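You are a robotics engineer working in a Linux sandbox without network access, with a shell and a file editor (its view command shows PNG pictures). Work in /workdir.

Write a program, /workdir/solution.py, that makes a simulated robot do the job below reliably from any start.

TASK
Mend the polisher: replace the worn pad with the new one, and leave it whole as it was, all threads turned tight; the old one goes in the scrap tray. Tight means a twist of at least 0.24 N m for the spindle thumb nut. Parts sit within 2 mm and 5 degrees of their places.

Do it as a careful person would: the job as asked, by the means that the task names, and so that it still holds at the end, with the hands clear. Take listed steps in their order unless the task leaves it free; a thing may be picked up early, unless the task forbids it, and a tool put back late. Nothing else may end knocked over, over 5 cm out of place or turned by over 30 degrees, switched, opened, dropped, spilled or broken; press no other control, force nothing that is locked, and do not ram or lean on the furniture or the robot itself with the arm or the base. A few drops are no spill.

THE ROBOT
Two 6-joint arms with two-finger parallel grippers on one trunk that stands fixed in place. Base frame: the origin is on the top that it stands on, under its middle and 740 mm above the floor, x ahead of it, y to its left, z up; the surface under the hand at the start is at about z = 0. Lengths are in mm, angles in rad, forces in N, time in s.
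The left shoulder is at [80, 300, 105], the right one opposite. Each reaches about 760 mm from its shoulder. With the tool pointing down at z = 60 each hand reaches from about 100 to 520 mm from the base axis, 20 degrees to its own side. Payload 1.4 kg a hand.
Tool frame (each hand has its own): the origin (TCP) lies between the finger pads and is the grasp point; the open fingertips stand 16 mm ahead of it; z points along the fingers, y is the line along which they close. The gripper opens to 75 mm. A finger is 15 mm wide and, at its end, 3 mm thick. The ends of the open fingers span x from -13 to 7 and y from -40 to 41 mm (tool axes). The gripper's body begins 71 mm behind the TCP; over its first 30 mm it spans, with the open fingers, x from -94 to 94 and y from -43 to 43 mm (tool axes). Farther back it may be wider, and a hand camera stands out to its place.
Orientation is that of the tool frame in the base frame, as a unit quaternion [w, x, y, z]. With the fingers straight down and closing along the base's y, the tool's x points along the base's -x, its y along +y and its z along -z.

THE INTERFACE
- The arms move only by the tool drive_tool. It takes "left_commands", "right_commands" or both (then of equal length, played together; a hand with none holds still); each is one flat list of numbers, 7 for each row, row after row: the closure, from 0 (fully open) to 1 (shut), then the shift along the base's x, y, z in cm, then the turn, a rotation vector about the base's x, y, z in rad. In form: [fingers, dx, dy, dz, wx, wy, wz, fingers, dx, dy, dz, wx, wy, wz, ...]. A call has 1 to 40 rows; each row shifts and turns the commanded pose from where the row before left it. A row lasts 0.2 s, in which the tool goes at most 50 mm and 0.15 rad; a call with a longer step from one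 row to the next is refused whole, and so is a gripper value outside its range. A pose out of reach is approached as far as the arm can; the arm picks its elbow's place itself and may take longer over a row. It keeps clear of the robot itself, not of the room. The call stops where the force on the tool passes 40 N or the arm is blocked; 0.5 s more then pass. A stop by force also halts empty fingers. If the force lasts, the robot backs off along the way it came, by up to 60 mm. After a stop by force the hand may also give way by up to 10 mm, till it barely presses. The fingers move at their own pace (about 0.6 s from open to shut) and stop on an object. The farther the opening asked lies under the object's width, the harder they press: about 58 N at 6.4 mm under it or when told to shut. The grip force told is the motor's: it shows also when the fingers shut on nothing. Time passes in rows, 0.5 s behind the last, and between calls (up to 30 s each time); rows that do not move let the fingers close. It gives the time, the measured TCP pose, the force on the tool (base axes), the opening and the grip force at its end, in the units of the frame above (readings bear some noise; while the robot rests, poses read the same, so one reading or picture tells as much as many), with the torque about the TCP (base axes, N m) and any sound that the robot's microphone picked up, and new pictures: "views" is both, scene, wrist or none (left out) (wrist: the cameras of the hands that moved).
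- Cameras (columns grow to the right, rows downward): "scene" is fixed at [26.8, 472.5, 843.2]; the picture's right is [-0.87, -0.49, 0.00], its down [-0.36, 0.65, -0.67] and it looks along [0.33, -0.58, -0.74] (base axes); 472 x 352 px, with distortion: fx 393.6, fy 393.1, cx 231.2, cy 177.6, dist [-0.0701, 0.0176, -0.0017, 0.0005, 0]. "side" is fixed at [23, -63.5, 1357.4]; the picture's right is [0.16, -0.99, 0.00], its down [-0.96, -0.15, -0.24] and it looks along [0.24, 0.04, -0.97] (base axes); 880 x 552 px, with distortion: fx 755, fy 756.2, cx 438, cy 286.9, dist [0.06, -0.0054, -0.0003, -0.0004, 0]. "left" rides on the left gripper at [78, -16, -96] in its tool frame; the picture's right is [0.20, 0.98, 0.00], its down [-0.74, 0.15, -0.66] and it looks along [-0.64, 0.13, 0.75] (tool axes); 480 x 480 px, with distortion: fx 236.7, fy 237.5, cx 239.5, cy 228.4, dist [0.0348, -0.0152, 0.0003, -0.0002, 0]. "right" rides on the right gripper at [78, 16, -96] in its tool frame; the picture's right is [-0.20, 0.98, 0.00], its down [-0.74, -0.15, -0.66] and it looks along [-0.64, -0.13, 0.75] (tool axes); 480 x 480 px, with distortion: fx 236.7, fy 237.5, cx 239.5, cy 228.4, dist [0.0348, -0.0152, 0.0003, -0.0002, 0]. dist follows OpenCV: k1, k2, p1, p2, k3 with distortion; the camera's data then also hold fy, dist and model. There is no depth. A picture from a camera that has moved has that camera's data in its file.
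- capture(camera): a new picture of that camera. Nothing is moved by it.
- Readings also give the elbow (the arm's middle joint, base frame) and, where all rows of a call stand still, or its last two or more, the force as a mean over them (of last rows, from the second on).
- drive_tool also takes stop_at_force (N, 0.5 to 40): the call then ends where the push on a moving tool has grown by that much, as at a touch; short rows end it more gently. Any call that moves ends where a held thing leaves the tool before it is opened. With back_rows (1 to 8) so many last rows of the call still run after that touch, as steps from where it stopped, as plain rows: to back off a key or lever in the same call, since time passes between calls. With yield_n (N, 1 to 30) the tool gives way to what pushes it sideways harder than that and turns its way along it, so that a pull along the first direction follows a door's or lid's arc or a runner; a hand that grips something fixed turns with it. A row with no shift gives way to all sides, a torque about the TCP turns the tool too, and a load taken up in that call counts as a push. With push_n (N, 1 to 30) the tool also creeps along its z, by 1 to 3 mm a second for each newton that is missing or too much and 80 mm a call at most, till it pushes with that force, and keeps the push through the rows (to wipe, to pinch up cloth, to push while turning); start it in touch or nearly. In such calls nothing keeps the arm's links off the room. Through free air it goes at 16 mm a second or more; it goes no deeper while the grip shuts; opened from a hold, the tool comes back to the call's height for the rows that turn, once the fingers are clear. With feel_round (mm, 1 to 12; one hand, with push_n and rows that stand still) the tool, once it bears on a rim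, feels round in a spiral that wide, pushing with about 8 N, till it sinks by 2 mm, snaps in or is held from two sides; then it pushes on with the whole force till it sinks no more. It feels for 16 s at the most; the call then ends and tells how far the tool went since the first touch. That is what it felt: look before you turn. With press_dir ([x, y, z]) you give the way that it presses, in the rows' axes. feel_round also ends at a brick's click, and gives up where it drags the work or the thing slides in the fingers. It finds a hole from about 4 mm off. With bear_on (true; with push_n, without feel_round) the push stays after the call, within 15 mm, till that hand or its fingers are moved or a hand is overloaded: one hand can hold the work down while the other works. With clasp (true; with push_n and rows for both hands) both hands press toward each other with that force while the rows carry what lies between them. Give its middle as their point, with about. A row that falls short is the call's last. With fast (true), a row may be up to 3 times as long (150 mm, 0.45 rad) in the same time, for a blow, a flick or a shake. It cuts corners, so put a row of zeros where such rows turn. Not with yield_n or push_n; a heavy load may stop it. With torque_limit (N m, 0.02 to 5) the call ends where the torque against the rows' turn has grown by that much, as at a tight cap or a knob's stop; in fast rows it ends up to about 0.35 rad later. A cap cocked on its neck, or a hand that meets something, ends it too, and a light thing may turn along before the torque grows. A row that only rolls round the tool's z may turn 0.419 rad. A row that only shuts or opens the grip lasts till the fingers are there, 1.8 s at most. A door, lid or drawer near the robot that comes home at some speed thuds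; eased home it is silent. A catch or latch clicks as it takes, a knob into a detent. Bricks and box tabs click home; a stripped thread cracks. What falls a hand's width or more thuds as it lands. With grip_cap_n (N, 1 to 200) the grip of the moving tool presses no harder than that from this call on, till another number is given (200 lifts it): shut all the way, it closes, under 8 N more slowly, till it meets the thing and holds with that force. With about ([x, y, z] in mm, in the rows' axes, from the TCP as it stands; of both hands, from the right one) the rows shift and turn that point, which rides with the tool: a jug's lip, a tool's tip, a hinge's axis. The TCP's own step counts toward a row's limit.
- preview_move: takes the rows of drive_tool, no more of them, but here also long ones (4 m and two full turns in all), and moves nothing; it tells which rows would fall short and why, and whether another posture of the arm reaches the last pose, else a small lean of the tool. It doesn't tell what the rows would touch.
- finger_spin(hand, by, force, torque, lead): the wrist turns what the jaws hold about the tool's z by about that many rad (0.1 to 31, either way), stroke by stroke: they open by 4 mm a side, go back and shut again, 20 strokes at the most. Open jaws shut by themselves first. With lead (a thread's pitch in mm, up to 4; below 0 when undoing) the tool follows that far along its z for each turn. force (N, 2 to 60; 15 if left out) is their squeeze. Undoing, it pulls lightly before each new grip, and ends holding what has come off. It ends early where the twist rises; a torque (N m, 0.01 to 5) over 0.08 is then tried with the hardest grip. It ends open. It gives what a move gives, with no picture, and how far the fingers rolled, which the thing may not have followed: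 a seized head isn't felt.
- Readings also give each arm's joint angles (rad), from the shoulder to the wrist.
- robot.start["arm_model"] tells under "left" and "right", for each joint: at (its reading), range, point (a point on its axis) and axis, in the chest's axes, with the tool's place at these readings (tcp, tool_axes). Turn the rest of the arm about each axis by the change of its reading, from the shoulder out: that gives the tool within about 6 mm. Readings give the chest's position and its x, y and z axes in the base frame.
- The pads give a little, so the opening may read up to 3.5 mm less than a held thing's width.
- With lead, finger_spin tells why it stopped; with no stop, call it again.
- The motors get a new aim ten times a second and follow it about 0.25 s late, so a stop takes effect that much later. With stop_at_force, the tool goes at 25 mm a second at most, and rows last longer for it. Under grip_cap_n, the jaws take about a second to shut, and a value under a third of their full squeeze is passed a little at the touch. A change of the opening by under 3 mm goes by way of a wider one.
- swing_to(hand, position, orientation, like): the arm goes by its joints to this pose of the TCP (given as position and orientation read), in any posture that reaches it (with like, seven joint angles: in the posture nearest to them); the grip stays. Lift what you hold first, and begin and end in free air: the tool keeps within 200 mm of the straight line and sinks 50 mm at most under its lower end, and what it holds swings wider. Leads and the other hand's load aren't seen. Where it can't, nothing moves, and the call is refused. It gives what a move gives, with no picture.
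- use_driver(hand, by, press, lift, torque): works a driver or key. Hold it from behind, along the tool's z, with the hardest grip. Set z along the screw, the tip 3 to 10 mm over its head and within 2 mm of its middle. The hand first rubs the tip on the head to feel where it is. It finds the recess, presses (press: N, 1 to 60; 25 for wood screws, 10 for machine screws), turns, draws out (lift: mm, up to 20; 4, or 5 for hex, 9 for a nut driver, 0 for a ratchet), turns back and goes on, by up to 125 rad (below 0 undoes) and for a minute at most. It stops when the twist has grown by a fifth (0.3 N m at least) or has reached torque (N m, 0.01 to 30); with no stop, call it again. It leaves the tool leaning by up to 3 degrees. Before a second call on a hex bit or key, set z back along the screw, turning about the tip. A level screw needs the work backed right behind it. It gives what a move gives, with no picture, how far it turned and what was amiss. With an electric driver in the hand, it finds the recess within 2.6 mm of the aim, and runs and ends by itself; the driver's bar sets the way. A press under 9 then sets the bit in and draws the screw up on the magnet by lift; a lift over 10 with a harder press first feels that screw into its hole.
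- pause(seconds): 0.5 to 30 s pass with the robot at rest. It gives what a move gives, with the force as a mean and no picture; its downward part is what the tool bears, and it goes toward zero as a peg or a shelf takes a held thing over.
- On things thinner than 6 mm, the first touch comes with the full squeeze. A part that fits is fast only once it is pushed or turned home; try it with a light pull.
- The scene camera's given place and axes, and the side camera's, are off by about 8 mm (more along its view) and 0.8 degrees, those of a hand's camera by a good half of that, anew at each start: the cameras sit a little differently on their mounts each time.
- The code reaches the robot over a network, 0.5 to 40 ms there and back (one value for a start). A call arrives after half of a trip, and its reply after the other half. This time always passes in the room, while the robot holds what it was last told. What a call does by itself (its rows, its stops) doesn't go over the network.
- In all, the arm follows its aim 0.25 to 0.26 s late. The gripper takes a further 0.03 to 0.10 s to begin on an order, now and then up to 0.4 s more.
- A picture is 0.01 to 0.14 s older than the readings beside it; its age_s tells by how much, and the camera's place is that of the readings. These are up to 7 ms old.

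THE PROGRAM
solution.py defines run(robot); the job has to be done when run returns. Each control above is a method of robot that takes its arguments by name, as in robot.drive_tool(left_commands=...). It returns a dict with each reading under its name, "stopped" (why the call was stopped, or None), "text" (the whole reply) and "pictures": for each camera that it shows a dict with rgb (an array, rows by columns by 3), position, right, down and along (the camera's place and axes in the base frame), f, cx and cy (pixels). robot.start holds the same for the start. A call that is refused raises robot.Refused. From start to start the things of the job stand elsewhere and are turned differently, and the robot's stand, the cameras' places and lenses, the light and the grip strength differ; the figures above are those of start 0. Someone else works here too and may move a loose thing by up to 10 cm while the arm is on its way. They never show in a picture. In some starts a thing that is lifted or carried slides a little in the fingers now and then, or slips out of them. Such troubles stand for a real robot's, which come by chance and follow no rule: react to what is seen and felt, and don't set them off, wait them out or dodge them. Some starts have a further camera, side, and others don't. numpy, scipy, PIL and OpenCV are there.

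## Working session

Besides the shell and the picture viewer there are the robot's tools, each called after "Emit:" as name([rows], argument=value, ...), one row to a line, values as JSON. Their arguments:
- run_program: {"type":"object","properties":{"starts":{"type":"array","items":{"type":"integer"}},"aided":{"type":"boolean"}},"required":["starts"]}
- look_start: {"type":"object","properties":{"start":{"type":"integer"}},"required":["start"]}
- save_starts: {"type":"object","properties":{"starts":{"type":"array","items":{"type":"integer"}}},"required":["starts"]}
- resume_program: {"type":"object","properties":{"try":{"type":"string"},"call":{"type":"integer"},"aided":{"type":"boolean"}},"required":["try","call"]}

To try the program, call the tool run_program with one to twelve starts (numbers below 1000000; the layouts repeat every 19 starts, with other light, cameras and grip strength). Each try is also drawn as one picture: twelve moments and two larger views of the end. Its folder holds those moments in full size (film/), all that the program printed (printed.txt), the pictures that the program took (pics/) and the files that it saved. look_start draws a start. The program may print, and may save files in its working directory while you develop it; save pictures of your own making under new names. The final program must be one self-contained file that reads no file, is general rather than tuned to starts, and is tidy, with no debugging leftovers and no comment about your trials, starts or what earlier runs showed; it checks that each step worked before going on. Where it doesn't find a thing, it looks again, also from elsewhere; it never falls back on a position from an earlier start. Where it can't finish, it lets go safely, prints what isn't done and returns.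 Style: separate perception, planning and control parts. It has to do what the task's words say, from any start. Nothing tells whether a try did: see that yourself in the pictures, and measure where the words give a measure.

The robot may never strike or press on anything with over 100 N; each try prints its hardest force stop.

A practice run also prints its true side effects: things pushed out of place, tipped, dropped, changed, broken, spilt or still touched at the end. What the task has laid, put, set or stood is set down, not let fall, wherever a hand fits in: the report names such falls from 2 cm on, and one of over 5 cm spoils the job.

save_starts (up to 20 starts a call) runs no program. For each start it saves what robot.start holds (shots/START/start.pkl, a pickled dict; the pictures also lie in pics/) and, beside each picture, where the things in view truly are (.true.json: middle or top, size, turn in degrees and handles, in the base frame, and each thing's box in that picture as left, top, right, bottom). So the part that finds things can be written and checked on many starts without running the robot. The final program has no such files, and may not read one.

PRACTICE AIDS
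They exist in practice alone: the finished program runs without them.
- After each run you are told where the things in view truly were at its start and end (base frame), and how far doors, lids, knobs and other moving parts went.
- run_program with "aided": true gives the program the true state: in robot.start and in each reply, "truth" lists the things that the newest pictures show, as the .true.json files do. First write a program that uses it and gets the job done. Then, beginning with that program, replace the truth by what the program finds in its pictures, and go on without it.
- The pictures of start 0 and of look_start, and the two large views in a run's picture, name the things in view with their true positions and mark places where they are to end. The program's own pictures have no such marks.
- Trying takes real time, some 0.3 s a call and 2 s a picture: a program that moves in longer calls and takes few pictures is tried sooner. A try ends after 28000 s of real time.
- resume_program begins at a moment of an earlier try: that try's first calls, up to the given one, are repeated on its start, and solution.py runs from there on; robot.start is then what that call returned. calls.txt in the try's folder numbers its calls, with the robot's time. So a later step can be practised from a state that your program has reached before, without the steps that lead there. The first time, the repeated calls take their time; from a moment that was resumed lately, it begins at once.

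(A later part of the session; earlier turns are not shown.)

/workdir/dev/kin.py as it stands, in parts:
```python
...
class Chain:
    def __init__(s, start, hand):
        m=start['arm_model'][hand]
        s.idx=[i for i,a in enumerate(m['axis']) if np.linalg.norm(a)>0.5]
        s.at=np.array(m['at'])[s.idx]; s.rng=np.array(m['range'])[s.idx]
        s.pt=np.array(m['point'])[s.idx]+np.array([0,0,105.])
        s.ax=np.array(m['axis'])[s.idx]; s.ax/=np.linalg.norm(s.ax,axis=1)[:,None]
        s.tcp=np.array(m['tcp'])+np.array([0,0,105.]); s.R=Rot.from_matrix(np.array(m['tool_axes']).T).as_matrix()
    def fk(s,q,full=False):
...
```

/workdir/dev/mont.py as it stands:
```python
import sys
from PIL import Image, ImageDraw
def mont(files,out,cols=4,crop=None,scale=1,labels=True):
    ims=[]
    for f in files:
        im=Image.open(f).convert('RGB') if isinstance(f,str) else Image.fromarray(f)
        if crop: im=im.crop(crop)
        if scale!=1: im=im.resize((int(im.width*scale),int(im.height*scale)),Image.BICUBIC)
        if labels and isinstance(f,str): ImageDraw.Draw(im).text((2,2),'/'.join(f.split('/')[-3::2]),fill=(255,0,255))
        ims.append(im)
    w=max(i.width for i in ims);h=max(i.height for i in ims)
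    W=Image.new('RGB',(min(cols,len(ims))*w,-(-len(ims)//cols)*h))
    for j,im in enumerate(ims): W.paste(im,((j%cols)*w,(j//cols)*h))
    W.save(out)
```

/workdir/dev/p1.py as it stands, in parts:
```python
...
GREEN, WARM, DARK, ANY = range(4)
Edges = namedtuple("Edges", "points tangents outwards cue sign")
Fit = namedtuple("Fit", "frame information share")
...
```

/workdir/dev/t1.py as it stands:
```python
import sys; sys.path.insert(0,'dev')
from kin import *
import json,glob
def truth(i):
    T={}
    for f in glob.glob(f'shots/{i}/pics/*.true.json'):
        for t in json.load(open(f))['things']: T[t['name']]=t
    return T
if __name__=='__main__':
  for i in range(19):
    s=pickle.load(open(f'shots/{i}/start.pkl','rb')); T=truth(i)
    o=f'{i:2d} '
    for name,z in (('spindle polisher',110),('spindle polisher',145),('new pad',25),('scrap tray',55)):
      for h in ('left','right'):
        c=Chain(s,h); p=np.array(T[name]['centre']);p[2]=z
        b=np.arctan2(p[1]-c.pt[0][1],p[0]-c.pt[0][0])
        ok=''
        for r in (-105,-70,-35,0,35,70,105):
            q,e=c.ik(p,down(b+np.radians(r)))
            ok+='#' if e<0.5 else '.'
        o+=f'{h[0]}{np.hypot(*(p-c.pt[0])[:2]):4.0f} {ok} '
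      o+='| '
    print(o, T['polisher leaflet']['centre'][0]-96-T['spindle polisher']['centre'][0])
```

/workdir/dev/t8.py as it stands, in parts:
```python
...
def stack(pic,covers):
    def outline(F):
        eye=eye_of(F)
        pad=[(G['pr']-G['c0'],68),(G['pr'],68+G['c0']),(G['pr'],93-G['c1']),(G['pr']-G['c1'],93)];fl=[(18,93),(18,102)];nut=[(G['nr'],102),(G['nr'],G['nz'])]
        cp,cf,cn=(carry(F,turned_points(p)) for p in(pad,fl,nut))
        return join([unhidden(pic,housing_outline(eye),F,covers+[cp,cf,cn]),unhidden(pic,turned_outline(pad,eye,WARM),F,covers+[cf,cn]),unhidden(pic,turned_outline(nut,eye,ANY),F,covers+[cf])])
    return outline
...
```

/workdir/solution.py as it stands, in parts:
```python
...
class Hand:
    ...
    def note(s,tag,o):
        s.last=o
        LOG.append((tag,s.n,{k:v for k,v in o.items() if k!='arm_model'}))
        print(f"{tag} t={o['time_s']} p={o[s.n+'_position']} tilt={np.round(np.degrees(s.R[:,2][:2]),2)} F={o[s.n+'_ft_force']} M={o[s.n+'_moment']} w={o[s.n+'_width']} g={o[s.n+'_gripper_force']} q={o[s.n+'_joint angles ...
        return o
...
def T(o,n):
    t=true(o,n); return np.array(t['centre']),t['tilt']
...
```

View /workdir/pics/m.png

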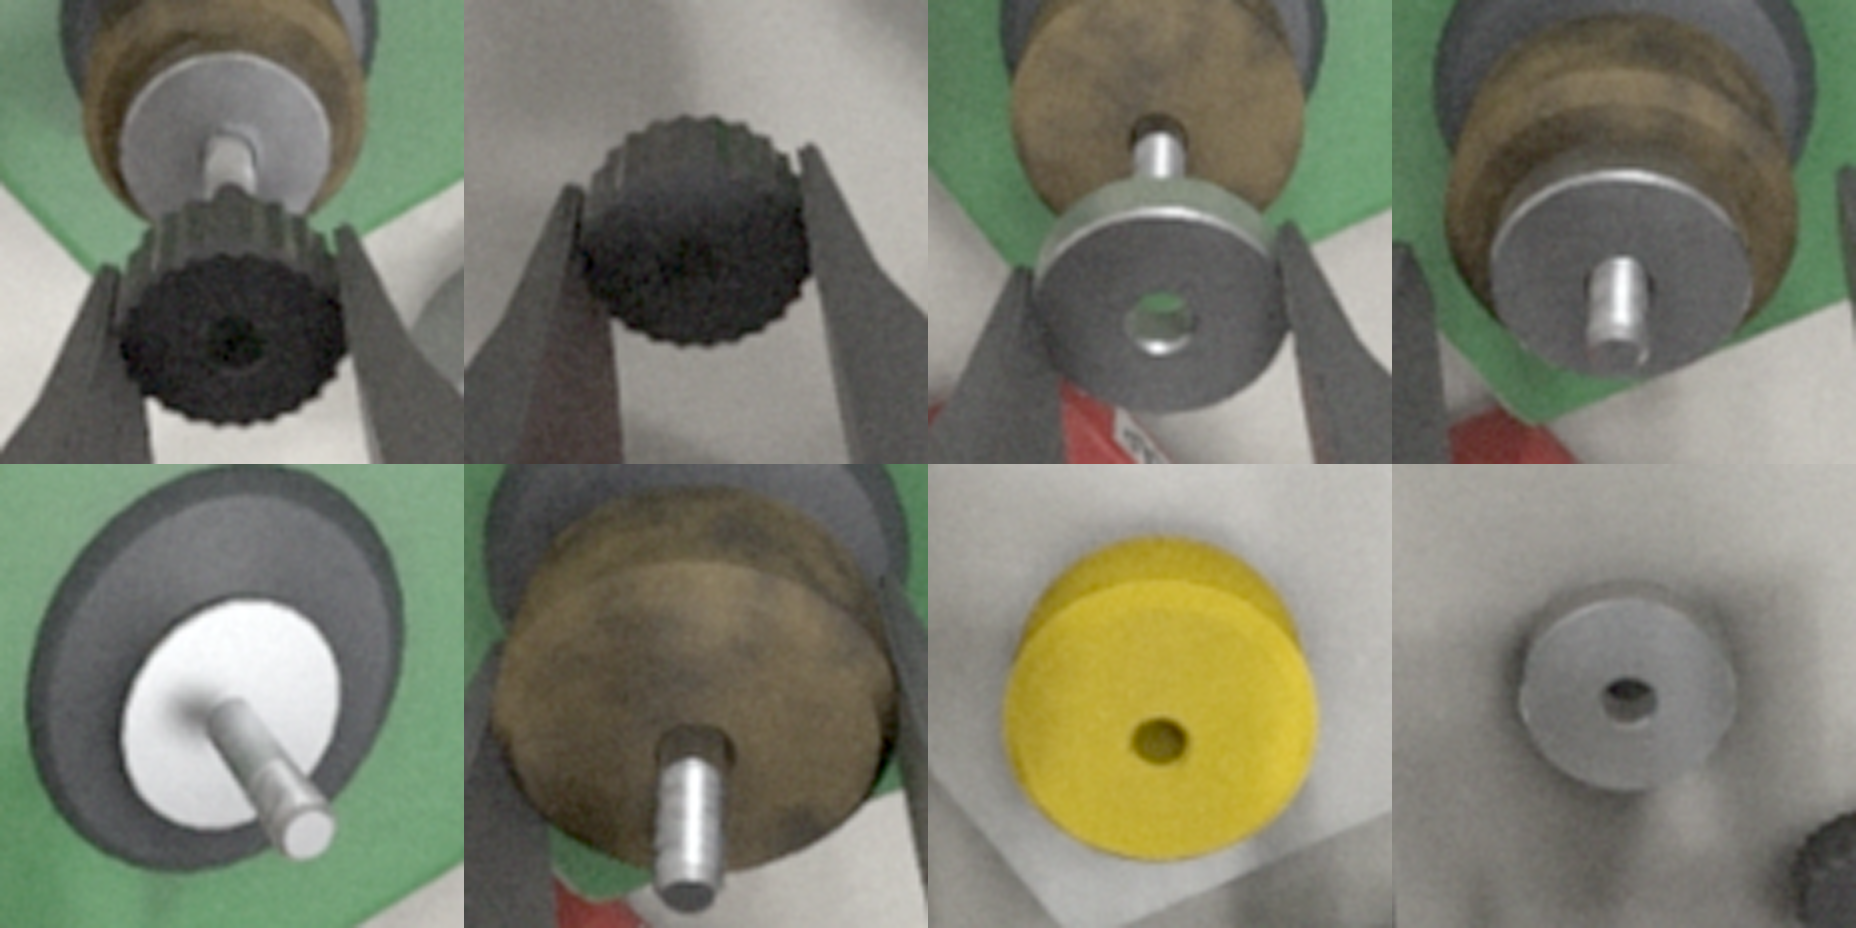

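```bash
cd /workdir; cat > src/a_geometry.py <<'EOF'
"""Replace the worn pad of a spindle polisher.

Perception fits outline models to the pictures, planning picks hands and hand
postures, control moves the arms, and the job strings the checked steps together.
Lengths are in mm, angles in rad; a pose is a 4 x 4 matrix.
"""
from collections import namedtuple
from functools import cached_property

import cv2
import numpy as np
from scipy.ndimage import gaussian_filter1d
from scipy.spatial.transform import Rotation

# =============================================================================
# Geometry
# =============================================================================

UP = np.array([0.0, 0.0, 1.0])
FLAT = np.array([1.0, 1.0, 0.0])


def rotation(vector):
    return cv2.Rodrigues(np.array(vector, float))[0]


def rotation_vector(matrix):
    return Rotation.from_matrix(matrix).as_rotvec()


def pose(position=(0, 0, 0), axes=np.eye(3)):
    result = np.eye(4)
    result[:3, :3], result[:3, 3] = axes, position
    return result


def upright(position, yaw=0.0):
    return pose(position, rotation(UP * yaw))


def inverse(frame):
    return pose(-frame[:3, 3] @ frame[:3, :3], frame[:3, :3].T)


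def raised(frame, height):
    return pose(frame[:3, 3] + UP * height, frame[:3, :3])


def carry(frame, points):
    return np.asarray(points, float) @ frame[:3, :3].T + frame[:3, 3]


def nudge(frame, step):
    """Shift a pose by step[:3] and turn it about its own origin by step[3:]."""
    return pose(frame[:3, 3] + step[:3], rotation(step[3:]) @ frame[:3, :3])


def step_between(first, second):
    return np.r_[second[:3, 3] - first[:3, 3], rotation_vector(second[:3, :3] @ first[:3, :3].T)]


def length(vectors):
    return np.linalg.norm(vectors, axis=-1)


def unit(vectors):
    return vectors / np.maximum(length(vectors), 1e-9)[..., None]


def bearing(vector):
    return np.arctan2(vector[1], vector[0])


def spread(*sigmas):
    return np.diag(np.square(np.array(sigmas, float)))


def circle(count):
    angle = np.arange(count) * 2 * np.pi / count
    return np.c_[np.cos(angle), np.sin(angle), np.zeros(count)]


def grid(*axes):
    return np.stack(np.meshgrid(*axes, indexing="ij"), -1).reshape(-1, len(axes))


def around(reach, pitch):
    """Evenly spaced offsets from -reach to reach, zero among them."""
    return np.arange(-(reach // pitch), reach // pitch + 1) * pitch


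class Chain:
    """Kinematics of one arm, for single sets of joint angles or whole batches."""

    def __init__(self, start, side):
        model = {key: np.array(value, float) for key, value in start["arm_model"][side].items()}
        chest = pose(start["chest position"], np.transpose(start["chest axes"]))
        self.live = length(model["axis"]) > 0.5
        self.home, self.limits = model["at"][self.live], model["range"][self.live]
        self.points = carry(chest, model["point"][self.live])
        self.axes = unit(model["axis"][self.live] @ chest[:3, :3].T)
        self.tool = chest @ pose(model["tcp"], Rotation.from_matrix(model["tool_axes"].T).as_matrix())
        self.base = self.points[0] * FLAT

    def forward(self, angles):
        """The tool's pose and its Jacobian."""
        frame = np.broadcast_to(np.eye(4), angles.shape[:-1] + (4, 4))
        origins, axes = [], []
        for point, axis, angle in zip(self.points, self.axes, np.moveaxis(angles - self.home, -1, 0)):
            origins.append(frame[..., :3, :3] @ point + frame[..., :3, 3])
            axes.append(frame[..., :3, :3] @ axis)
            twist = np.zeros((4, 4))
            twist[:3, :3] = np.cross(np.eye(3), axis)
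            twist[:3, 3] = -twist[:3, :3] @ point
            frame = frame @ (np.eye(4) + np.multiply.outer(np.sin(angle), twist)
                             + np.multiply.outer(1 - np.cos(angle), twist @ twist))
        frame = frame @ self.tool
        origins, axes = np.stack(origins, -2), np.stack(axes, -2)
        return frame, np.concatenate([np.cross(axes, frame[..., None, :3, 3] - origins), axes], -1).swapaxes(-1, -2)

    def backward(self, frames):
        """Joint angles for a batch of poses, whatever the limits; NaN where the arm is too short."""
        angles = np.tile(self.home, (len(frames), 1))
        angles[:, 0] += bearing((frames[:, :3, 3] - self.base).T) - bearing(self.points[3] - self.base)
        weights = np.array([1, 1, 1, 200, 200, 200.0])
        for _ in range(25):
            reached, jacobian = self.forward(angles)
            error = np.c_[frames[:, :3, 3] - reached[:, :3, 3],
                          rotation_vector(frames[:, :3, :3] @ reached[:, :3, :3].swapaxes(1, 2))] * weights
            if length(error).max() < 0.01:
                break
            jacobian = jacobian * weights[:, None]
            transposed = jacobian.swapaxes(1, 2)
            change = (transposed @ np.linalg.solve(jacobian @ transposed + 25 * np.eye(6), error[..., None]))[..., 0]
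            angles = angles + change / np.maximum(1, np.abs(change).max(1, keepdims=True) / 0.4)
        return np.where(length(error)[:, None] < 0.5, angles, np.nan)
EOF
cat > src/b_models.py <<'EOF'


# =============================================================================
# Shapes and colours of the things
# =============================================================================

GREEN, WARM, DARK, ANY = range(4)  # what changes across an edge
Paint = namedtuple("Paint", "hue hue_range saturation value")
Block = namedtuple("Block", "name half top paint")


class Part(namedtuple("Part", "name profile seat cue paint")):
    """A round part: (radius, height) corners from its foot up, and the height of its foot on the spindle."""

    @property
    def radius(self):
        return max(radius for radius, _ in self.profile)

    @property
    def height(self):
        return self.profile[-1][1]


HOUSING = Block("polisher", (65, 65), 51.5, Paint(122, 28, (0.2, 1), (25, 400)))
TRAY = Block("scrap tray", (60, 55), 30, Paint(0, 16, (0.45, 1), (25, 400)))
NEIGHBOUR = Block("neighbouring appliance", (45, 45), 100, Paint(186, 20, (0.35, 1), (20, 400)))

PAD_PROFILE = ((22.7, 0), (26.1, 3.4), (26.1, 22.4), (23.5, 25))
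NEW_PAD = Part("new pad", PAD_PROFILE, 68, WARM, Paint(49, 12, (0.62, 1), (90, 400)))
WORN_PAD = Part("worn pad", PAD_PROFILE, 68, WARM, Paint(36, 16, (0.28, 0.8), (15, 150)))
FLANGE = Part("clamp flange", ((17.9, 0), (17.9, 9)), 93, ANY, Paint(0, 180, (0, 0.3), (30, 400)))
NUT = Part("thumb nut", ((15.5, 0), (15.5, 14)), 102, DARK, Paint(0, 180, (0, 1), (0, 95)))

HOUSING_ROUND, COLLAR_RADIUS = 8.2, 34.0
SPINDLE_TIP, THREAD_TOP, THREAD_PITCH = 116.0, 109.0, 1.25
BORE_RADIUS, BOARD_TOP, TRAY_FLOOR = 5.0, 8.0, 4.0

FULL_OPENING = 75.0
FINGERTIP = np.array([1.0, 0.0, 16.0])
FINGER = np.array([(-41.4, 1.2, -25), (-7.7, 0, 16), (5.3, 0, 16), (5.3, 2.8, 16), (5.5, 7.5, -11), (5.6, 20.3, -42)])
EOF
cat > src/c_perception.py <<'EOF'


# =============================================================================
# Perception
# =============================================================================

Edges = namedtuple("Edges", "points tangents outwards cue sign")
Fit = namedtuple("Fit", "step information share")


class Picture:
    """A white-balanced picture with its lens, its camera's pose and a mask of what the gripper leaves open."""

    def __init__(self, data):
        rgb = data["rgb"].astype(np.float32)
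        sample = rgb[::4, ::4].reshape(-1, 3)
        top = sample.max(1)
        grey = sample[(top > np.median(top)) & (top < 250) & (sample.min(1) > 0.7 * top)]
        self.rgb = rgb * (160 / np.median(grey, 0)) if len(grey) > 100 else rgb
        self.focal = np.array([data["f"], data.get("fy", data["f"])])
        self.centre = np.array([data["cx"], data["cy"]])
        self.lens = np.array(data.get("dist", np.zeros(5)), float)
        axes = np.array([data["right"], data["down"], data["along"]]).T
        self.camera = pose(data["position"], Rotation.from_matrix(axes).as_matrix())
        self.open = np.pad(np.ones(np.subtract(rgb.shape[:2], 8), np.uint8), 4)

    @cached_property
    def hsv(self):
        return cv2.cvtColor(cv2.GaussianBlur(self.rgb, (0, 0), 0.8), cv2.COLOR_RGB2HSV)

    @cached_property
    def cues(self):
        red, green, blue = cv2.split(self.rgb)
        return np.stack([green - (red + blue) / 2, red - blue, -self.rgb.max(2)], -1)

    @cached_property
    def grain(self):
        """The direction of edges as a doubled angle, fading where there is no edge."""
        smooth = cv2.GaussianBlur(np.log(self.rgb + 20), (0, 0), 1.5)
        down, right = np.gradient(smooth, axis=(0, 1))
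        return ((right + 1j * down) ** 2).sum(2) / ((right ** 2 + down ** 2).sum(2) + 6e-4)

    def painted(self, paint):
        hue, saturation, value = cv2.split(self.hsv)
        return ((np.abs((hue - paint.hue + 180) % 360 - 180) <= paint.hue_range)
                & (saturation >= paint.saturation[0]) & (saturation <= paint.saturation[1])
                & (value >= paint.value[0]) & (value <= paint.value[1]))

    def project(self, points):
        """Pixels of points given in the camera's frame."""
        depth = np.maximum(points[..., 2], 0.3 * length(points))
        x, y = points[..., 0] / depth, points[..., 1] / depth
        k1, k2, p1, p2, k3 = self.lens
        r2 = x * x + y * y
        capped = np.minimum(r2, 2.5)
        gain = 1 + capped * (k1 + capped * (k2 + capped * k3))
        return np.stack([x * gain + 2 * p1 * x * y + p2 * (r2 + 2 * x * x),
                         y * gain + p1 * (r2 + 2 * y * y) + 2 * p2 * x * y], -1) * self.focal + self.centre

    def pixels(self, points):
        """Pixels of points given in the base frame."""
        return self.project(carry(inverse(self.camera), points))

    def read(self, layer, pixels):
        at = np.clip(np.rint(pixels), 0, np.array(layer.shape[1::-1]) - 1).astype(int)
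        return layer[at[..., 1], at[..., 0]]

    def without(self, covers):
        """The open mask less the given convex point sets (in the camera's frame)."""
        hidden = np.zeros_like(self.open)
        for cover in covers:
            cv2.fillConvexPoly(hidden, cv2.convexHull(np.rint(self.project(cover)).astype(np.int32)), 1)
        return self.open * (1 - cv2.dilate(hidden, np.ones((5, 5), np.uint8)))

    def visible(self, edges, frame, covers=()):
        return select(edges, self.read(self.without(covers), self.project(carry(frame, edges.points))) > 0)

    def trace(self, edges, frame):
        """Pixels of model edges and their outward normals in the picture."""
        points = carry(frame, edges.points)
        pixels = self.project(points)
        along = unit(self.project(points + 0.1 * edges.tangents @ frame[:3, :3].T) - pixels)
        normals = along[:, ::-1] * [1, -1]
        out = self.project(points + 0.1 * edges.outwards @ frame[:3, :3].T) - pixels
        return pixels, normals * np.where((normals * out).sum(1) < 0, -1, 1)[:, None]

    def search(self, edges, pixels, normals, reach):
        """How far along each normal the real edge lies, and how plain it is."""
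        steps = np.arange(-reach - 2, reach + 2.01, 0.5)
        across = np.array([-1.2, 0, 1.2])[:, None, None, None] * (normals[:, ::-1] * [1, -1])[:, None]
        where = (pixels[:, None] + steps[:, None] * normals[:, None] + across).astype(np.float32)
        colours = cv2.remap(self.rgb, where.reshape(-1, len(steps), 2), None, cv2.INTER_LINEAR,
                            borderMode=cv2.BORDER_REPLICATE).reshape(3, len(pixels), len(steps), 3).mean(0)
        colours = np.concatenate([colours, colours.max(2, keepdims=True)], 2)
        red, green, blue, top = np.moveaxis(-2 * gaussian_filter1d(colours, 1.5, axis=1, order=1), 2, 0)
        slopes = np.stack([green - (red + blue) / 2, red - blue, -top, np.sqrt((red ** 2 + green ** 2 + blue ** 2) / 3)])
        rows = np.arange(len(pixels))
        slope = slopes[edges.cue, rows] * edges.sign[:, None]
        peaks = (slope[:, 1:-1] >= slope[:, :-2]) & (slope[:, 1:-1] > slope[:, 2:]) & (np.abs(steps[1:-1]) <= reach)
        merit = peaks * slope[:, 1:-1] * np.exp(-0.5 * (steps[1:-1] / reach) ** 2)
        best = merit.argmax(1) + 1
        a, b, c = (slope[rows, best + k] for k in (-1, 0, 1))
        offsets = steps[best] + 0.25 * (a - c) / np.minimum(a - 2 * b + c, -1e-6)
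        found = merit.max(1) > 2.5
        return np.where(found, offsets, 0), found * np.minimum(b / 8, 1)


# ---- Outline models; `frame` is always the thing's pose in the camera's frame ----

def edges_of(points, tangents, outwards, cue, sign=1):
    ones = np.ones((len(points), 1))
    return Edges(points, tangents * ones, outwards * ones, np.full(len(points), cue), np.full(len(points), sign))


def join(groups):
    return Edges(*(np.concatenate(field) for field in zip(*groups)))


def select(edges, keep):
    return Edges(*(field[keep] for field in edges))


def eye_of(frame):
    return inverse(frame)[:3, 3]


def ring_edges(radius, z, cue, sign=1, count=48):
    out = circle(count)
    return edges_of(out * radius + UP * z, np.cross(UP, out), out, cue, sign)


def part_outline(part, eye, foot=0.0):
    """Silhouette of a round part whose foot is at the given height."""
    line = np.array([(0, 0), *part.profile, (0, part.height)], float) + [0, foot]
    faces = unit(np.diff(line, axis=0))[:, ::-1] * [1, -1]
    groups = []
    for k, (radius, z) in enumerate(line[1:-1]):
        ring = ring_edges(radius, z, part.cue)
        lower, upper = (ring.outwards * face[0] + UP * face[1] for face in faces[k:k + 2])
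        sight = eye - ring.points
        groups.append(select(ring._replace(outwards=lower + upper), (sight * lower).sum(1) * (sight * upper).sum(1) < 0))
    for low, high, face in zip(line[1:-2], line[2:-1], faces[1:-1]):
        cosine = (low @ face - eye[2] * face[1]) / (face[0] * length(eye[:2]) + 1e-9)
        if abs(cosine) < 1:
            share = np.linspace(0, 1, int(length(high - low) / 3) + 2)[1:-1, None]
            for side in (-1, 1):
                out = rotation(UP * (bearing(eye) + side * np.arccos(cosine)))[:, 0]
                a, b = out * low[0] + UP * low[1], out * high[0] + UP * high[1]
                groups.append(edges_of(a + share * (b - a), unit(b - a), out * face[0] + UP * face[1], part.cue))
    return join(groups)


def part_points(part, foot=0.0):
    return np.vstack([circle(24) * radius + UP * (z + foot) for radius, z in part.profile])


def housing_outline(eye):
    """The far edges of the housing's top and the near rim of its collar."""
    groups = []
    inner = HOUSING.half[0] - HOUSING_ROUND
    for out in circle(4):
        if eye @ out < HOUSING.half[0] - 3:
            along = np.cross(UP, out)
            axis = out * inner + UP * (HOUSING.top - HOUSING_ROUND)
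            sight = eye - axis - along * (eye @ along)
            sine = HOUSING_ROUND / length(sight)
            normal = unit(sight) * sine + np.cross(along, unit(sight)) * np.sqrt(1 - sine ** 2)
            points = axis + normal * HOUSING_ROUND + np.outer(np.linspace(-inner, inner, 24), along)
            groups.append(edges_of(points, along, normal, GREEN))
    collar = ring_edges(COLLAR_RADIUS, HOUSING.top, GREEN, -1, 64)
    return join(groups + [select(collar, collar.outwards @ unit(eye * FLAT) > -0.2)])


def finger_outline(width):
    groups = []
    for side in (-1, 1):
        corners = (FINGER + [0, width / 2, 0]) * [1, side, 1]
        outs = np.array([(-1, 0, 1), (0, -side, 0.5), (1, 0, 1), (0, side, 0), (0, side, 0)])
        for a, b, out, count in zip(corners, corners[1:], outs, (12, 8, 5, 12, 6)):
            groups.append(edges_of(a + np.outer(np.linspace(0.2, 0.8, count), b - a), unit(b - a), out, DARK))
    return join(groups)


def gripper_covers(width):
    """Convex pieces of the gripper that its own camera sees, in the tool's frame."""
    tip = np.vstack([FINGER[:5], (5.5, 0, -11)])
    root = np.vstack([FINGER[[0, 4, 5]], (-75, 0, -58), (5.6, 0, -58), (5.6, 30, -58)])
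    fingers = [(piece + [0, width / 2, 0]) * [1, side, 1] for side in (-1, 1) for piece in (tip, root)]
    return fingers + [grid([-100, 6], [-68, 68], [-58, -110])]


# ---- Fitting and finding ----

def fit_outline(picture, outline, place, prior, start, reaches):
    """Find the step with which outline(place(step)) lies on the picture's edges; prior is its covariance."""
    step, stiffness = np.array(start, float), np.linalg.inv(prior)
    probes = np.diag([1e-2] * 3 + [1e-4] * 3)
    for reach in reaches:
        frame = place(step)
        edges = outline(frame)
        if len(edges.points) < 12:
            return Fit(np.zeros(6), np.zeros((6, 6)), 0.0)
        pixels, normals = picture.trace(edges, frame)
        offsets, strength = picture.search(edges, pixels, normals, reach)
        slopes = np.stack([((picture.project(carry(place(step + probe), edges.points)) - pixels) * normals).sum(1)
                           / probe.sum() for probe in probes], 1)
        change, scale = np.zeros(6), max(0.4, reach / 6)
        for k in range(8):
            misses = offsets - slopes @ change
            weights = strength / (1 + (misses / (scale * max(1, 4 - k))) ** 2) / (2 * scale) ** 2
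            information = slopes.T @ (slopes * weights[:, None])
            change = np.linalg.solve(information + stiffness, slopes.T @ (weights * offsets) - stiffness @ step)
        step = step + change
    return Fit(step, information, np.mean((np.abs(misses) < 0.9) & (strength > 0)))


def shift_scores(picture, edges, frame, shifts):
    """How well the edges match the picture when shifted by each of the given numbers of pixels."""
    pixels, normals = picture.trace(edges, frame)
    inside, outside = (picture.read(picture.cues, pixels + side * 2.5 * normals + shifts[:, None]) for side in (-1, 1))
    contrast = (inside - outside)[:, np.arange(len(pixels)), edges.cue] * edges.sign
    return np.clip(contrast / 25, -1, 1).mean(1)


def fit_mount(pictures, widths, stated):
    """The camera's true pose in the tool's frame, from the outline of the fingers in its pictures."""
    outlines = [finger_outline(width) for width in widths]
    shifts = grid(around(27, 1.5), around(27, 1.5))
    depths = around(15, 3)
    scores = [sum(shift_scores(picture, edges, inverse(stated @ pose(UP * depth)), shifts)
                  for picture, edges in zip(pictures, outlines)) for depth in depths]
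    row, column = np.unravel_index(np.argmax(scores), np.shape(scores))
    aside = -shifts[column] * carry(inverse(stated), FINGERTIP)[2] / pictures[0].focal
    start = np.r_[stated[:3, :3] @ np.r_[aside, depths[row]], 0, 0, 0]
    prior = spread(5, 5, 5, 0.008, 0.008, 0.008)
    fits = [fit_outline(picture, lambda frame, edges=edges: edges, lambda step: inverse(nudge(stated, step)),
                        prior, start, (5, 3, 2, 2)) for picture, edges in zip(pictures, outlines)]
    steps = [fit.step for fit in fits if fit.share >= max(other.share for other in fits) - 0.08]
    return nudge(stated, np.mean(steps, 0))


def block_scores(picture, paint, block, places):
    """How well a box's silhouette bounds the painted pixels, for rows of x, y, yaw."""
    turns = places[:, 2:] + np.arange(4) * np.pi / 2
    out = np.stack([np.cos(turns), np.sin(turns), 0 * turns], -1)
    half = np.tile(block.half, 2)
    middles = (places * FLAT)[:, None] + out * half[:, None]
    far = ((picture.camera[:3, 3] - middles) * out).sum(-1) < 0
    along = np.cross(UP, out) * np.roll(half, 1)[:, None]
    points = (middles + UP * block.top * far[..., None]) + np.multiply.outer(np.linspace(-0.8, 0.8, 7), along)
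    score = 0
    for gap in (3, 9):
        inner, outer = picture.pixels(points - gap * out), picture.pixels(points + gap * out)
        seen = picture.read(picture.open, inner) * picture.read(picture.open, outer)
        score = score + ((picture.read(paint, inner) * 1.0 - picture.read(paint, outer)) * seen).mean((0, 2)) / 2
    return score


def find_blocks(picture, block):
    """Candidates (score, [x, y, yaw]) for a box that stands on the table."""
    paint = picture.painted(block.paint)
    xs, ys = np.arange(30, 620, 4.0), np.arange(-520, 460, 4.0)
    cells = grid(xs, ys, [block.top / 2])
    pixels = picture.pixels(cells)
    plan = (picture.read(paint, pixels) * picture.read(picture.open, pixels)).reshape(len(xs), len(ys))
    count, labels = cv2.connectedComponents(cv2.morphologyEx(plan, cv2.MORPH_OPEN, np.ones((3, 3), np.uint8)))
    found = []
    for label in range(1, count):
        blob = cells[labels.ravel() == label]
        if len(blob) * 16 > 0.8 * np.prod(block.half):
            place = blob.mean(0) * FLAT
            for reach, pitch, turn, notch in ((48, 6, 1.5, 0.2), (6, 2, 0.16, 0.04)):
                places = place + grid(around(reach, pitch), around(reach, pitch), around(turn, notch))
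                scores = block_scores(picture, paint, block, places)
                place = places[scores.argmax()]
            found.append((scores.max(), place))
    return found


def part_scores(picture, part, feet):
    """How much the picture looks like the part standing with its foot at each of the given points."""
    out = circle(20)
    far = ((picture.camera[:3, 3] - feet) @ out.T < part.radius)[..., None]
    (low_radius, low), (high_radius, high) = part.profile[len(part.profile) // 2 - 1:][:2]
    rings = [picture.pixels(feet[:, None] + out * radius + UP * z) for radius, z in ((low_radius, low), (high_radius, high))]
    tangents = [np.roll(ring, 1, 1) - np.roll(ring, -1, 1) for ring in rings]
    pixels, tangent = np.where(far, *rings[::-1]), unit(np.where(far, *tangents[::-1])) @ [1, 1j]
    edge = -(picture.read(picture.grain, pixels) * np.conj(tangent) ** 2).real * picture.read(picture.open, pixels)
    face = picture.pixels(feet[:, None] + out[::2] * 0.65 * part.radius + UP * part.height)
    return edge.mean(1) * picture.read(picture.painted(part.paint), face).mean(1)


def fit_part(picture, part, frame, prior, reaches):
    """Fit a round part near the pose `frame` (in the base frame); the step is in the part's own axes."""
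    def outline(seen):
        edges = part_outline(part, eye_of(seen))
        if part is FLANGE:
            rim = ring_edges(part.radius - 0.5, part.height, ANY)
            edges = join([edges, select(rim, rim.outwards @ unit(eye_of(seen) * FLAT) > 0.5)])
        return picture.visible(edges, seen)

    seen = inverse(picture.camera) @ frame
    fit = fit_outline(picture, outline, lambda step: seen @ nudge(np.eye(4), step), prior, np.zeros(6), reaches)
    return frame @ nudge(np.eye(4), fit.step), fit.share


def find_part(picture, part, feet):
    """The foot of the part, if it stands at about one of the given points, else None."""
    feet = feet[picture.read(picture.open, picture.pixels(feet + UP * part.height)) > 0]
    scores = part_scores(picture, part, feet) if len(feet) else np.zeros(1)
    best, merit = None, 0.0
    for _ in range(3):
        if scores.max() < 0.35:
            break
        foot, score = feet[scores.argmax()], scores.max()
        frame, share = fit_part(picture, part, pose(foot), spread(3, 3, 1.2, 0.015, 0.015, 0.001), (4, 3, 2, 2))
        if share > 0.55 and score * share > merit:
            best, merit = frame[:3, 3], score * share
        scores[length(feet - foot) < part.radius] = 0
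    return best
EOF
cat > dev/build.py <<'EOF'
"""usage: build.py [dev-file ...]  -> solution.py = src/*.py (+ dev files appended)"""
import glob,sys
def source(): return ''.join(open(f).read() for f in sorted(glob.glob('/workdir/src/*.py')))
if __name__=='__main__':
    open('/workdir/solution.py','w').write(source()+''.join('\n\n'+open(f'/workdir/dev/{f}.py').read() for f in sys.argv[1:]))
EOF
cat > dev/u1.py <<'EOF'
import sys,pickle,time; sys.path.insert(0,'dev')
import build; exec(build.source())
from t1 import truth
for i in range(19):
    st=pickle.load(open(f'shots/{i}/start.pkl','rb'));T=truth(i);t0=time.time()
    for cam in('scene','side'):
        p=Picture(st['pictures'][cam]);o=f'{i:2d} {cam:5s}'
        for b,n in((HOUSING,'spindle polisher'),(TRAY,'scrap tray'),(NEIGHBOUR,'red plug')):
            t=T.get(n,{'centre':[0,0],'yaw':0})
            o+=' | '+' '.join(f"{s:.2f}({pl[0]-t['centre'][0]:.0f},{pl[1]-t['centre'][1]:.0f},{(np.degrees(pl[2])-t['yaw']+45)%90-45:.0f})" for s,pl in find_blocks(p,b))
        print(o)
print(time.time()-t0)
EOF
python dev/u1.py
```

```text
 0 scene | 0.66(-23,25,-1) | 0.46(-35,19,-0) | 0.52(69,56,-7)
 0 side  | 0.88(1,2,-1) | 0.89(1,5,1) | 0.46(102,48,0)
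 1 scene | 0.41(38,5,3) 0.38(455,-432,-43) 0.27(434,-318,-45) | 0.50(38,1,1) | 0.48(146,24,-11)
 1 side  | 0.88(-0,4,-1) 0.39(414,-281,-6) 0.30(428,-115,-20) | 0.89(3,8,1) | 0.41(59,36,-30)
 2 scene | 0.46(-31,21,1) 0.38(215,-246,-20) 0.30(226,-86,-33) | 0.39(-15,13,2) | 0.46(85,45,26)
 2 side  | 0.68(-13,-5,1) 0.68(252,-92,22) 0.32(289,72,8) | 0.62(-19,-4,0) | 0.46(97,14,-7) 0.46(98,15,-7)
 3 scene | 0.52(4,-8,-8) 0.45(446,-369,-33) 0.32(423,-268,-36) | 0.43(-2,-2,2) | 0.55(119,20,2)
 3 side  | 0.95(8,13,1) 0.39(394,-227,1) 0.27(404,-61,-8) | 0.95(10,16,-1) | 0.45(138,6,-5)
 4 scene | 0.54(2,-11,-4) 0.36(302,-334,-36) 0.43(333,-153,-39) | 0.50(-7,-13,0) | 0.57(98,24,-10)
 4 side  | 0.82(4,-9,-1) 0.43(196,-176,-8) 0.27(257,-23,-23) | 0.89(8,-8,1) | 0.57(112,10,-2)
 5 scene | 0.46(8,-8,1) | 0.52(-13,2,0) | 0.41(91,35,-21)
 5 side  | 0.88(4,-7,1) | 0.91(2,-5,1) | 0.48(138,7,0)
 6 scene | 0.52(2,-11,-5) | 0.29(-1,90,-12) | 0.48(111,9,2)
 6 side  | 0.79(-2,4,-3) 0.62(360,-201,2) 0.29(379,-43,-19) | 0.88(1,6,-1) | 0.39(138,21,0)
 7 scene | 0.30(-66,-42,16) | 0.52(32,-37,1) | 0.41(148,-33,7)
 7 side  | 0.71(1,2,0) 0.36(291,-220,5) 0.32(349,-66,-16) | 0.82(-3,-2,1) | 0.34(103,14,-9)
 8 scene | 0.50(-18,-12,-4) | 0.61(-25,-11,0) | 0.50(62,37,34)
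 8 side  | 0.86(3,5,-1) 0.34(415,-254,-16) 0.30(432,-91,-29) | 0.91(6,8,1) | 
 9 scene | 0.68(15,4,0) | 0.77(24,8,3) | 
 9 side  | 0.88(1,1,0) 0.39(383,-219,-4) | 0.84(3,-0,-1) | 0.59(111,24,2) 0.61(110,25,0)
10 scene | 0.57(2,-9,-1) | 0.48(-5,-17,-2) | 0.52(114,6,-7)
10 side  | 0.93(1,-3,1) 0.39(294,-388,43) 0.41(373,-223,-42) | 1.00(1,0,1) | 
11 scene | 0.59(3,-15,-1) 0.46(390,-60,-4) 0.34(423,113,-32) | 0.61(1,-21,-2) | 
11 side  | 0.88(-3,1,0) 0.50(322,-212,-11) 0.29(327,-37,24) | 0.93(-2,2,1) | 0.52(100,30,2)
12 scene | 0.70(9,-7,1) | 0.64(7,-2,1) | 0.48(118,18,-2)
12 side  | 0.79(15,4,3) | 0.89(13,7,1) | 
13 scene | 0.39(-35,-27,4) | 0.57(-52,-22,0) | 0.38(76,18,2)
13 side  | 0.88(-5,6,0) 0.50(275,-210,26) 0.29(282,-31,-32) | 0.93(-2,8,1) | 0.62(95,32,-5)
14 scene | 0.54(13,-6,-7) | 0.50(-4,3,0) | 0.57(117,24,0)
14 side  | 0.96(-5,-6,1) 0.34(344,-230,24) 0.27(392,-58,-31) | 0.93(-5,-2,1) | 0.43(127,-19,-2)
15 scene | 0.54(-11,5,3) 0.34(348,-403,-34) 0.30(390,-213,37) | 0.32(-23,-84,-21) | 0.46(99,34,5)
15 side  | 0.89(5,-1,0) 0.29(270,-295,-13) 0.36(289,-114,-2) 0.32(388,15,-13) | 1.00(7,0,1) | 
16 scene | 0.70(6,11,1) | 0.79(-0,12,3) | 
16 side  | 0.80(-4,16,-0) 0.39(203,-217,25) | 0.91(-4,16,-1) | 0.45(127,31,-5) 0.45(124,34,-11)
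17 scene | 0.55(2,3,4) | 0.70(-3,-1,-2) | 
17 side  | 0.73(-0,4,0) | 0.93(2,2,-1) | 0.52(99,29,-3)
18 scene | 0.57(-16,5,-0) | 0.82(-14,-2,-1) | 0.36(90,28,5)
18 side  | 0.88(-7,-0,-0) 0.39(389,-269,-7) 0.29(400,-94,32) | 0.96(-5,-0,-1) | 0.50(127,6,0)
2.035414934158325
```

```bash
cd /workdir; cat > src/d_tracker.py <<'EOF'


class Tracker:
    """Kalman filter for the polisher's place and for how far the joints truly are from their readings.

    The state holds x, y and yaw of the polisher, then for each arm six lasting and six passing joint offsets.
    """

    LASTING = np.radians([1.2, 1.2, 1.2, 3.0, 3.0, 3.0])
    PASSING = np.radians([0.15, 0.12, 0.12, 0.2, 0.2, 0.2])
    SLOTS = {"left": np.arange(3, 15), "right": np.arange(15, 27)}

    def __init__(self, start):
        self.chains = {side: Chain(start, side) for side in self.SLOTS}
        self.state = np.zeros(27)
        self.covariance = spread(0, 0, 0, *np.tile(np.r_[self.LASTING, self.PASSING], 2))
        self.angles, self.read, self.mounts = {}, {}, {}
        self.note(start)
        for side in self.SLOTS:
            self.mounts[side] = inverse(self.read[side]) @ Picture(start["pictures"][side]).camera

    def note(self, reading):
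        """Take in new readings; what was known of the passing offsets fades as an arm moves."""
        for side, slots in self.SLOTS.items():
            angles = np.array(reading[f"{side}_joint angles"])[self.chains[side].live]
            travel = length(angles - self.angles.get(side, angles))
            kept, fade = np.exp(-travel / 0.4), np.ones(27)
            fade[slots[6:]] = kept
            self.state *= fade
            self.covariance *= np.outer(fade, fade)
            self.covariance[slots, slots] += self.PASSING[np.arange(12) % 6] ** 2 * np.repeat([0.3 * travel, 1 - kept ** 2], 6)
            turn = Rotation.from_quat(np.roll(reading[f"{side}_orientation"], -1))
            self.angles[side], self.read[side] = angles, pose(reading[f"{side}_position"], turn.as_matrix())

    def guess_polisher(self, place):
        self.state[:3] = place
        self.covariance[:3], self.covariance[:, :3] = 0, 0
        self.covariance[:3, :3] = spread(40, 40, 0.2)

    def offsets(self, side, change=0):
        return (self.state + change)[self.SLOTS[side]].reshape(2, 6).sum(0)

    def polisher(self, change=0):
        place = (self.state + change)[:3]
        return upright(place * FLAT, place[2])

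    def tool(self, side, change=0):
        """The true pose of a tool."""
        angles = self.angles[side]
        read, true = self.chains[side].forward(np.array([angles, angles + self.offsets(side, change)]))[0]
        return true @ inverse(read) @ self.read[side]

    def observe(self, picture, side, covers):
        """Refine the state by a hand camera's picture of the housing; covers are in the polisher's frame."""
        tool, jacobian = self.chains[side].forward(self.angles[side] + self.offsets(side))
        slope = np.zeros((6, 27))
        slope[:, self.SLOTS[side]] = np.tile(jacobian, 2)
        slope[0, 0] = slope[1, 1] = -1
        slope[:, 2] = -np.r_[np.cross(UP, tool[:3, 3] - self.polisher()[:3, 3]), UP]
        prior = slope @ self.covariance @ slope.T + spread(0.15, 0.15, 0.15, 0.001, 0.001, 0.001)
        gain = self.covariance @ slope.T @ np.linalg.inv(prior)

        def place(step):
            return inverse(self.tool(side, gain @ step) @ self.mounts[side]) @ self.polisher(gain @ step)

        def outline(frame):
            return picture.visible(housing_outline(eye_of(frame)), frame, [carry(frame, cover) for cover in covers])

        def starts():
            if np.trace(prior[:3, :3]) < 10 ** 2:
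                yield np.zeros(6), (9, 6, 4, 3, 2, 2)
            for _, seen in sorted(find_blocks(picture, HOUSING), key=lambda found: length((found[1] - self.state[:3])[:2])):
                apart = seen - self.state[:3]
                apart[2] = (apart[2] + np.pi / 4) % (np.pi / 2) - np.pi / 4
                yield slope[:, :3] @ apart, (14, 12, 9, 6, 4, 3, 2, 2)

        for start, reaches in starts():
            fit = fit_outline(picture, outline, place, prior, start, reaches)
            if fit.share > 0.75 and fit.step @ np.linalg.solve(prior, fit.step) < 150:
                posterior = np.linalg.inv(np.linalg.inv(prior) + fit.information / 2)
                self.state = self.state + gain @ fit.step
                self.covariance = self.covariance - gain @ (prior - posterior) @ gain.T
                picture.camera = self.tool(side) @ self.mounts[side]
                return True
        return False
EOF
cat > dev/u2.py <<'EOF'
import sys,pickle,time,glob; sys.path.insert(0,'dev')
import build; exec(build.source())
from mont import mont
_f=fit_outline
def fit_outline(*a):
    fit_outline.last=_f(*a);return fit_outline.last
def wrist(tr,o,h,hold=()):
    p=Picture(o['pictures'][h]);p.open=p.without([carry(inverse(tr.mounts[h]),c) for c in gripper_covers(o[h+'_width'])+list(hold)]);p.camera=tr.tool(h)@tr.mounts[h];return p
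def draw(p,pts,k=2):
    im=np.clip(255*(p.rgb/255)**.7,0,255).astype(np.uint8);im[p.open==0]//=2
    im=cv2.resize(im,None,fx=k,fy=k,interpolation=cv2.INTER_CUBIC)
    for u in p.pixels(pts): cv2.circle(im,tuple(np.round((u+.5)*k-.5).astype(int)),0,(255,0,255),-1)
    return im
if __name__=='__main__':
  ims=[]
  for run in sorted(glob.glob('runs/005*')):
    st=pickle.load(open(f"shots/{run.split('start')[1]}/start.pkl",'rb'));tr=Tracker(st)
    L=pickle.load(open(run+'/log.pkl','rb'))
    for h in('left','right'):
        os=[st]+[o for t,hh,o in L if hh==h and t in('snap','survey') and h in o['pictures']][:2]
        M=fit_mount([Picture(o['pictures'][h]) for o in os],[o[h+'_width'] for o in os],tr.mounts[h])
        print(run,h,'mount',np.round(step_between(tr.mounts[h],M)*[1,1,1,57,57,57],1));tr.mounts[h]=M
    tr.guess_polisher(min(find_blocks(Picture(st['pictures']['scene']),HOUSING),key=lambda f:f[1][0])[1])
    covers=[part_points(p,p.seat) for p in(WORN_PAD,FLANGE,NUT)]
    for t,h,o in L:
        tr.note(o)
        if t in('snap','survey') and h in o['pictures']:
            p=wrist(tr,o,h);before=inverse(tr.polisher())@tr.tool(h);t0=time.time();ok=tr.observe(p,h,covers)
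            tb=[x for x in o['truth'] if x['name']=='spindle polisher']
            print(' ',h[0],t,ok,round(fit_outline.last.share,2),np.round(step_between(before,inverse(tr.polisher())@tr.tool(h))*[1,1,1,57,57,57],1),np.round(tr.state[:2]-tb[0]['centre'][:2],1) if tb else '',round(time.time()-t0,2))
            if len(ims)<12 and run.endswith('17'): ims.append(draw(p,carry(tr.polisher(),np.vstack([part_points(NUT,102),part_points(WORN_PAD,68)])))[:520,250:720])
  mont(ims,'pics/m.png',4)
EOF
python dev/u2.py
```

```text
runs/005_start17 left mount [ 4.8 -6.  -1.5 -0.1  0.1  0. ]
runs/005_start17 right mount [ 4.4  0.8 -7.3  0.1 -0.3  0. ]
  r snap True 1.0 [-6.9 -0.   0.   2.1  0.6  0. ] [-3.2  8.3] 0.42
  r snap True 1.0 [ 0.1 -0.7 -0.1 -0.1  0.   0.1] [-2.9  8.3] 0.11
  r snap True 1.0 [-1.3 -2.5  0.1 -0.4  0.9 -0.2] [-3.9  7.2] 0.1
  r snap True 1.0 [ 0.1  0.6  0.1  0.  -0.1  0.2] [-3.6  7.5] 0.1
  r snap True 1.0 [ 2.   1.9 -0.1 -0.4 -0.2  0.1] [-2.3  6.3] 0.1
  r snap True 1.0 [ 1.4  0.6  0.5 -0.1 -0.2  0.2] [-2.8  5.2] 0.11
  r snap True 1.0 [-2.  -0.2 -1.   0.1  0.4  0.2] [-3.   5.4] 0.11
  r survey True 1.0 [-3.3 -1.1  5.9  0.1 -0.5  0.1] [-0.4 10.7] 0.1
  l snap True 1.0 [15.2  7.3  1.1  0.9 -0.8  0.2] [3.6 7.5] 0.62
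  l snap True 1.0 [ 0.9 -0.1 -0.5 -0.2  0.1  0.1] [4. 7.] 0.11
  l snap True 1.0 [-2.3 -2.1 -0.3 -0.3  0.3 -0.1] [2.4 7.8] 0.1
  l snap True 1.0 [ 0.1  1.7 -0.1  0.2 -0.1 -0.1] [2.1 7.8] 0.11
  l snap True 1.0 [ 2.9 -1.4 -0.1 -0.1 -0.3  0.2] [1.4 8.1] 0.1
  l snap True 1.0 [-0.1 -0.5 -0.9 -0.1 -0.   0. ] [1.8 7.6] 0.1
  l snap True 1.0 [-1.1  2.2  0.8  0.2  0.2 -0.3] [2.2 7. ] 0.1
  l survey True 0.83 [ 3.  -1.7  2.8 -0.6 -0.   0.4] [3.4 5.2] 0.1
runs/005_start3 left mount [ 1.5 -2.3  4.9 -0.3  0.1  0.3]
runs/005_start3 right mount [ 2.9  7.  -1.2 -0.1 -0.2 -0.1]
  r snap True 1.0 [ 1.2 -2.8  2.7  1.4 -2.  -7.6] [11.7 -0.6] 0.39
  r snap True 1.0 [-1.  -0.2 -0.2  0.   0.1  0.3] [11.1  0.4] 0.1
  r snap True 1.0 [ 1.6  1.3 -0.2  0.  -0.1 -0.3] [10.6 -0.2] 0.1
  r snap True 1.0 [-0.  -0.7 -0.1 -0.   0.  -0.1] [10.7  0.4] 0.1
  r snap True 1.0 [-1.9  1.2 -0.2  0.2 -0.   0.1] [11.5  0.6] 0.1
  r snap True 1.0 [-0.   1.   0.9  0.2 -0.1  0. ] [10.9 -1. ] 0.11
  r snap True 1.0 [ 1.  -1.5 -0.6 -0.3 -0.2 -0. ] [10.9 -0.5] 0.1
  r survey True 1.0 [ 4.  -1.9  5.3  0.8 -0.1  0.1] [11.9  4.7] 0.1
  l snap True 1.0 [16.5 23.  -4.6  4.5 -0.1  2.1] [5.3 6.7] 0.39
  l snap True 1.0 [ 0.1 -0.7 -0.2 -0.4  0.1 -0.4] [5.1 6.7] 0.1
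  l snap True 1.0 [ 1.2 -3.  -0.6 -0.5 -0.5  0.2] [3.4 7.2] 0.1
  l snap True 1.0 [-0.4  1.3  0.2  0.2  0.  -0.1] [3.2 7.3] 0.1
  l snap True 1.0 [ 2.5  1.3  0.2  0.3 -0.4  0.2] [2.1 7.6] 0.11
  l snap True 1.0 [ 0.8 -0.5 -1.  -0.1  0.   0.3] [2.7 7. ] 0.1
  l snap True 1.0 [-2.1  0.7  0.3  0.1  0.2 -0.3] [3.1 6.5] 0.1
  l survey True 0.91 [ 3.4  0.4  3.8 -0.8 -1.   0.2] [4.1 4.7] 0.1
runs/005_start6 left mount [-2.4  3.5  2.6 -0.1  0.1 -0. ]
runs/005_start6 right mount [ 2.2 -0.6 -2.2 -0.3  0.   0.3]
  r snap True 1.0 [ 10.8 -17.8  -1.9  -3.5  -2.6  -1.3] [-0.4 -5.3] 0.42
  r snap True 1.0 [ 0.5  0.4 -0.1 -0.   0.2  0.1] [-1.1 -5.7] 0.05
  r snap True 1.0 [ 1.6  3.7  0.2  0.9 -0.2 -0.2] [-0.4 -6.6] 0.05
  r snap True 1.0 [-0.5 -1.4 -0.4 -0.2  0.2 -0. ] [-0.1 -6.2] 0.06
  r snap True 1.0 [-2.4  1.3 -0.5  0.   0.3 -0. ] [ 0.8 -6.1] 0.06
  r snap True 1.0 [ 0.4  1.4  1.2  0.3 -0.1 -0.1] [-0.7 -8. ] 0.06
  r snap True 1.0 [ 0.  -1.8 -1.2 -0.5 -0.1  0. ] [-0.9 -8.4] 0.06
  r survey True 1.0 [ 1.6 -1.7  4.3  0.6 -0.5  0.1] [ 0.8 -4.9] 0.09
  l snap True 1.0 [-2.  -6.5 -1.8 -0.  -1.1 -1.4] [ 1.7 -5. ] 0.59
  l snap True 1.0 [ 0.1 -0.3  0.3  0.1  0.  -0.1] [ 1.  -4.5] 0.1
  l snap True 1.0 [-1.3 -1.7  0.1 -0.1  0.3  0.1] [ 1.6 -4.3] 0.09
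  l snap True 1.0 [-0.4  0.2 -0.5  0.1 -0.  -0.1] [ 1.7 -4.4] 0.08
  l snap True 1.0 [ 1.9  0.4  0.2 -0.2 -0.3  0.2] [ 2.2 -4.8] 0.09
  l snap True 1.0 [ 1.1  0.4 -0.5 -0.   0.1  0.3] [ 2.4 -4.8] 0.07
  l snap True 1.0 [-1.3  0.6 -1.   0.4  0.1 -0.3] [ 2.6 -4.6] 0.09
  l survey True 0.98 [ 1.5  0.7  5.7 -0.7 -1.   0.1] [ 4.5 -7.1] 0.09
runs/005_start9 left mount [ 6.  -3.1  2.3  0.2  0.3  0.1]
runs/005_start9 right mount [-7.9 -4.  11.1 -0.2  0.2 -0.2]
  r snap True 1.0 [13.4  5.6  2.2  0.2 -1.7  1.9] [ 7.4 -1.4] 0.58
  r snap True 1.0 [ 0.4  0.2 -0.1 -0.1 -0.   0.1] [ 7.1 -1.6] 0.1
  r snap True 1.0 [ 1.   1.9 -0.1  0.6 -0.2 -0.2] [ 7.7 -1.5] 0.1
  r snap True 1.0 [-0.3 -0.6 -0.1 -0.   0.2  0. ] [ 7.4 -1.1] 0.1
  r snap True 1.0 [-1.3  1.6 -0.1  0.2  0.1  0. ] [ 8. -1.] 0.1
  r snap True 1.0 [-0.1  1.   0.5  0.1 -0.   0.1] [ 7.4 -2. ] 0.1
  r snap True 1.0 [ 0.4 -1.7 -1.1 -0.4 -0.  -0.1] [ 7.1 -2.4] 0.09
  r survey True 1.0 [ 0.6 -2.5  3.9  0.3 -0.4  0. ] [8.7 1.2] 0.09
  l snap True 1.0 [ 7.3  2.   0.1  1.  -1.9  1.8] [8.1 1.9] 0.27
  l snap True 1.0 [-0.1 -0.3  0.2  0.2 -0.   0. ] [7.5 2.4] 0.09
  l snap True 1.0 [-0.4 -1.9 -0.1 -0.3  0.1  0.1] [7.3 2.5] 0.1
  l snap True 1.0 [-0.2  0.5 -0.1  0.2 -0.  -0.1] [7.2 2.6] 0.09
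  l snap True 1.0 [ 1.8  0.   0.4  0.  -0.3  0.2] [7.  2.7] 0.09
  l snap True 1.0 [ 0.9  0.3 -0.3 -0.   0.   0.2] [7.1 2.7] 0.1
  l snap True 1.0 [-1.5  0.6 -0.7  0.2  0.1 -0.3] [7.3 2.7] 0.09
  l survey True 1.0 [ 1.7  0.9  3.6 -0.5 -0.6  0.1] [8.5 0.7] 0.1
```

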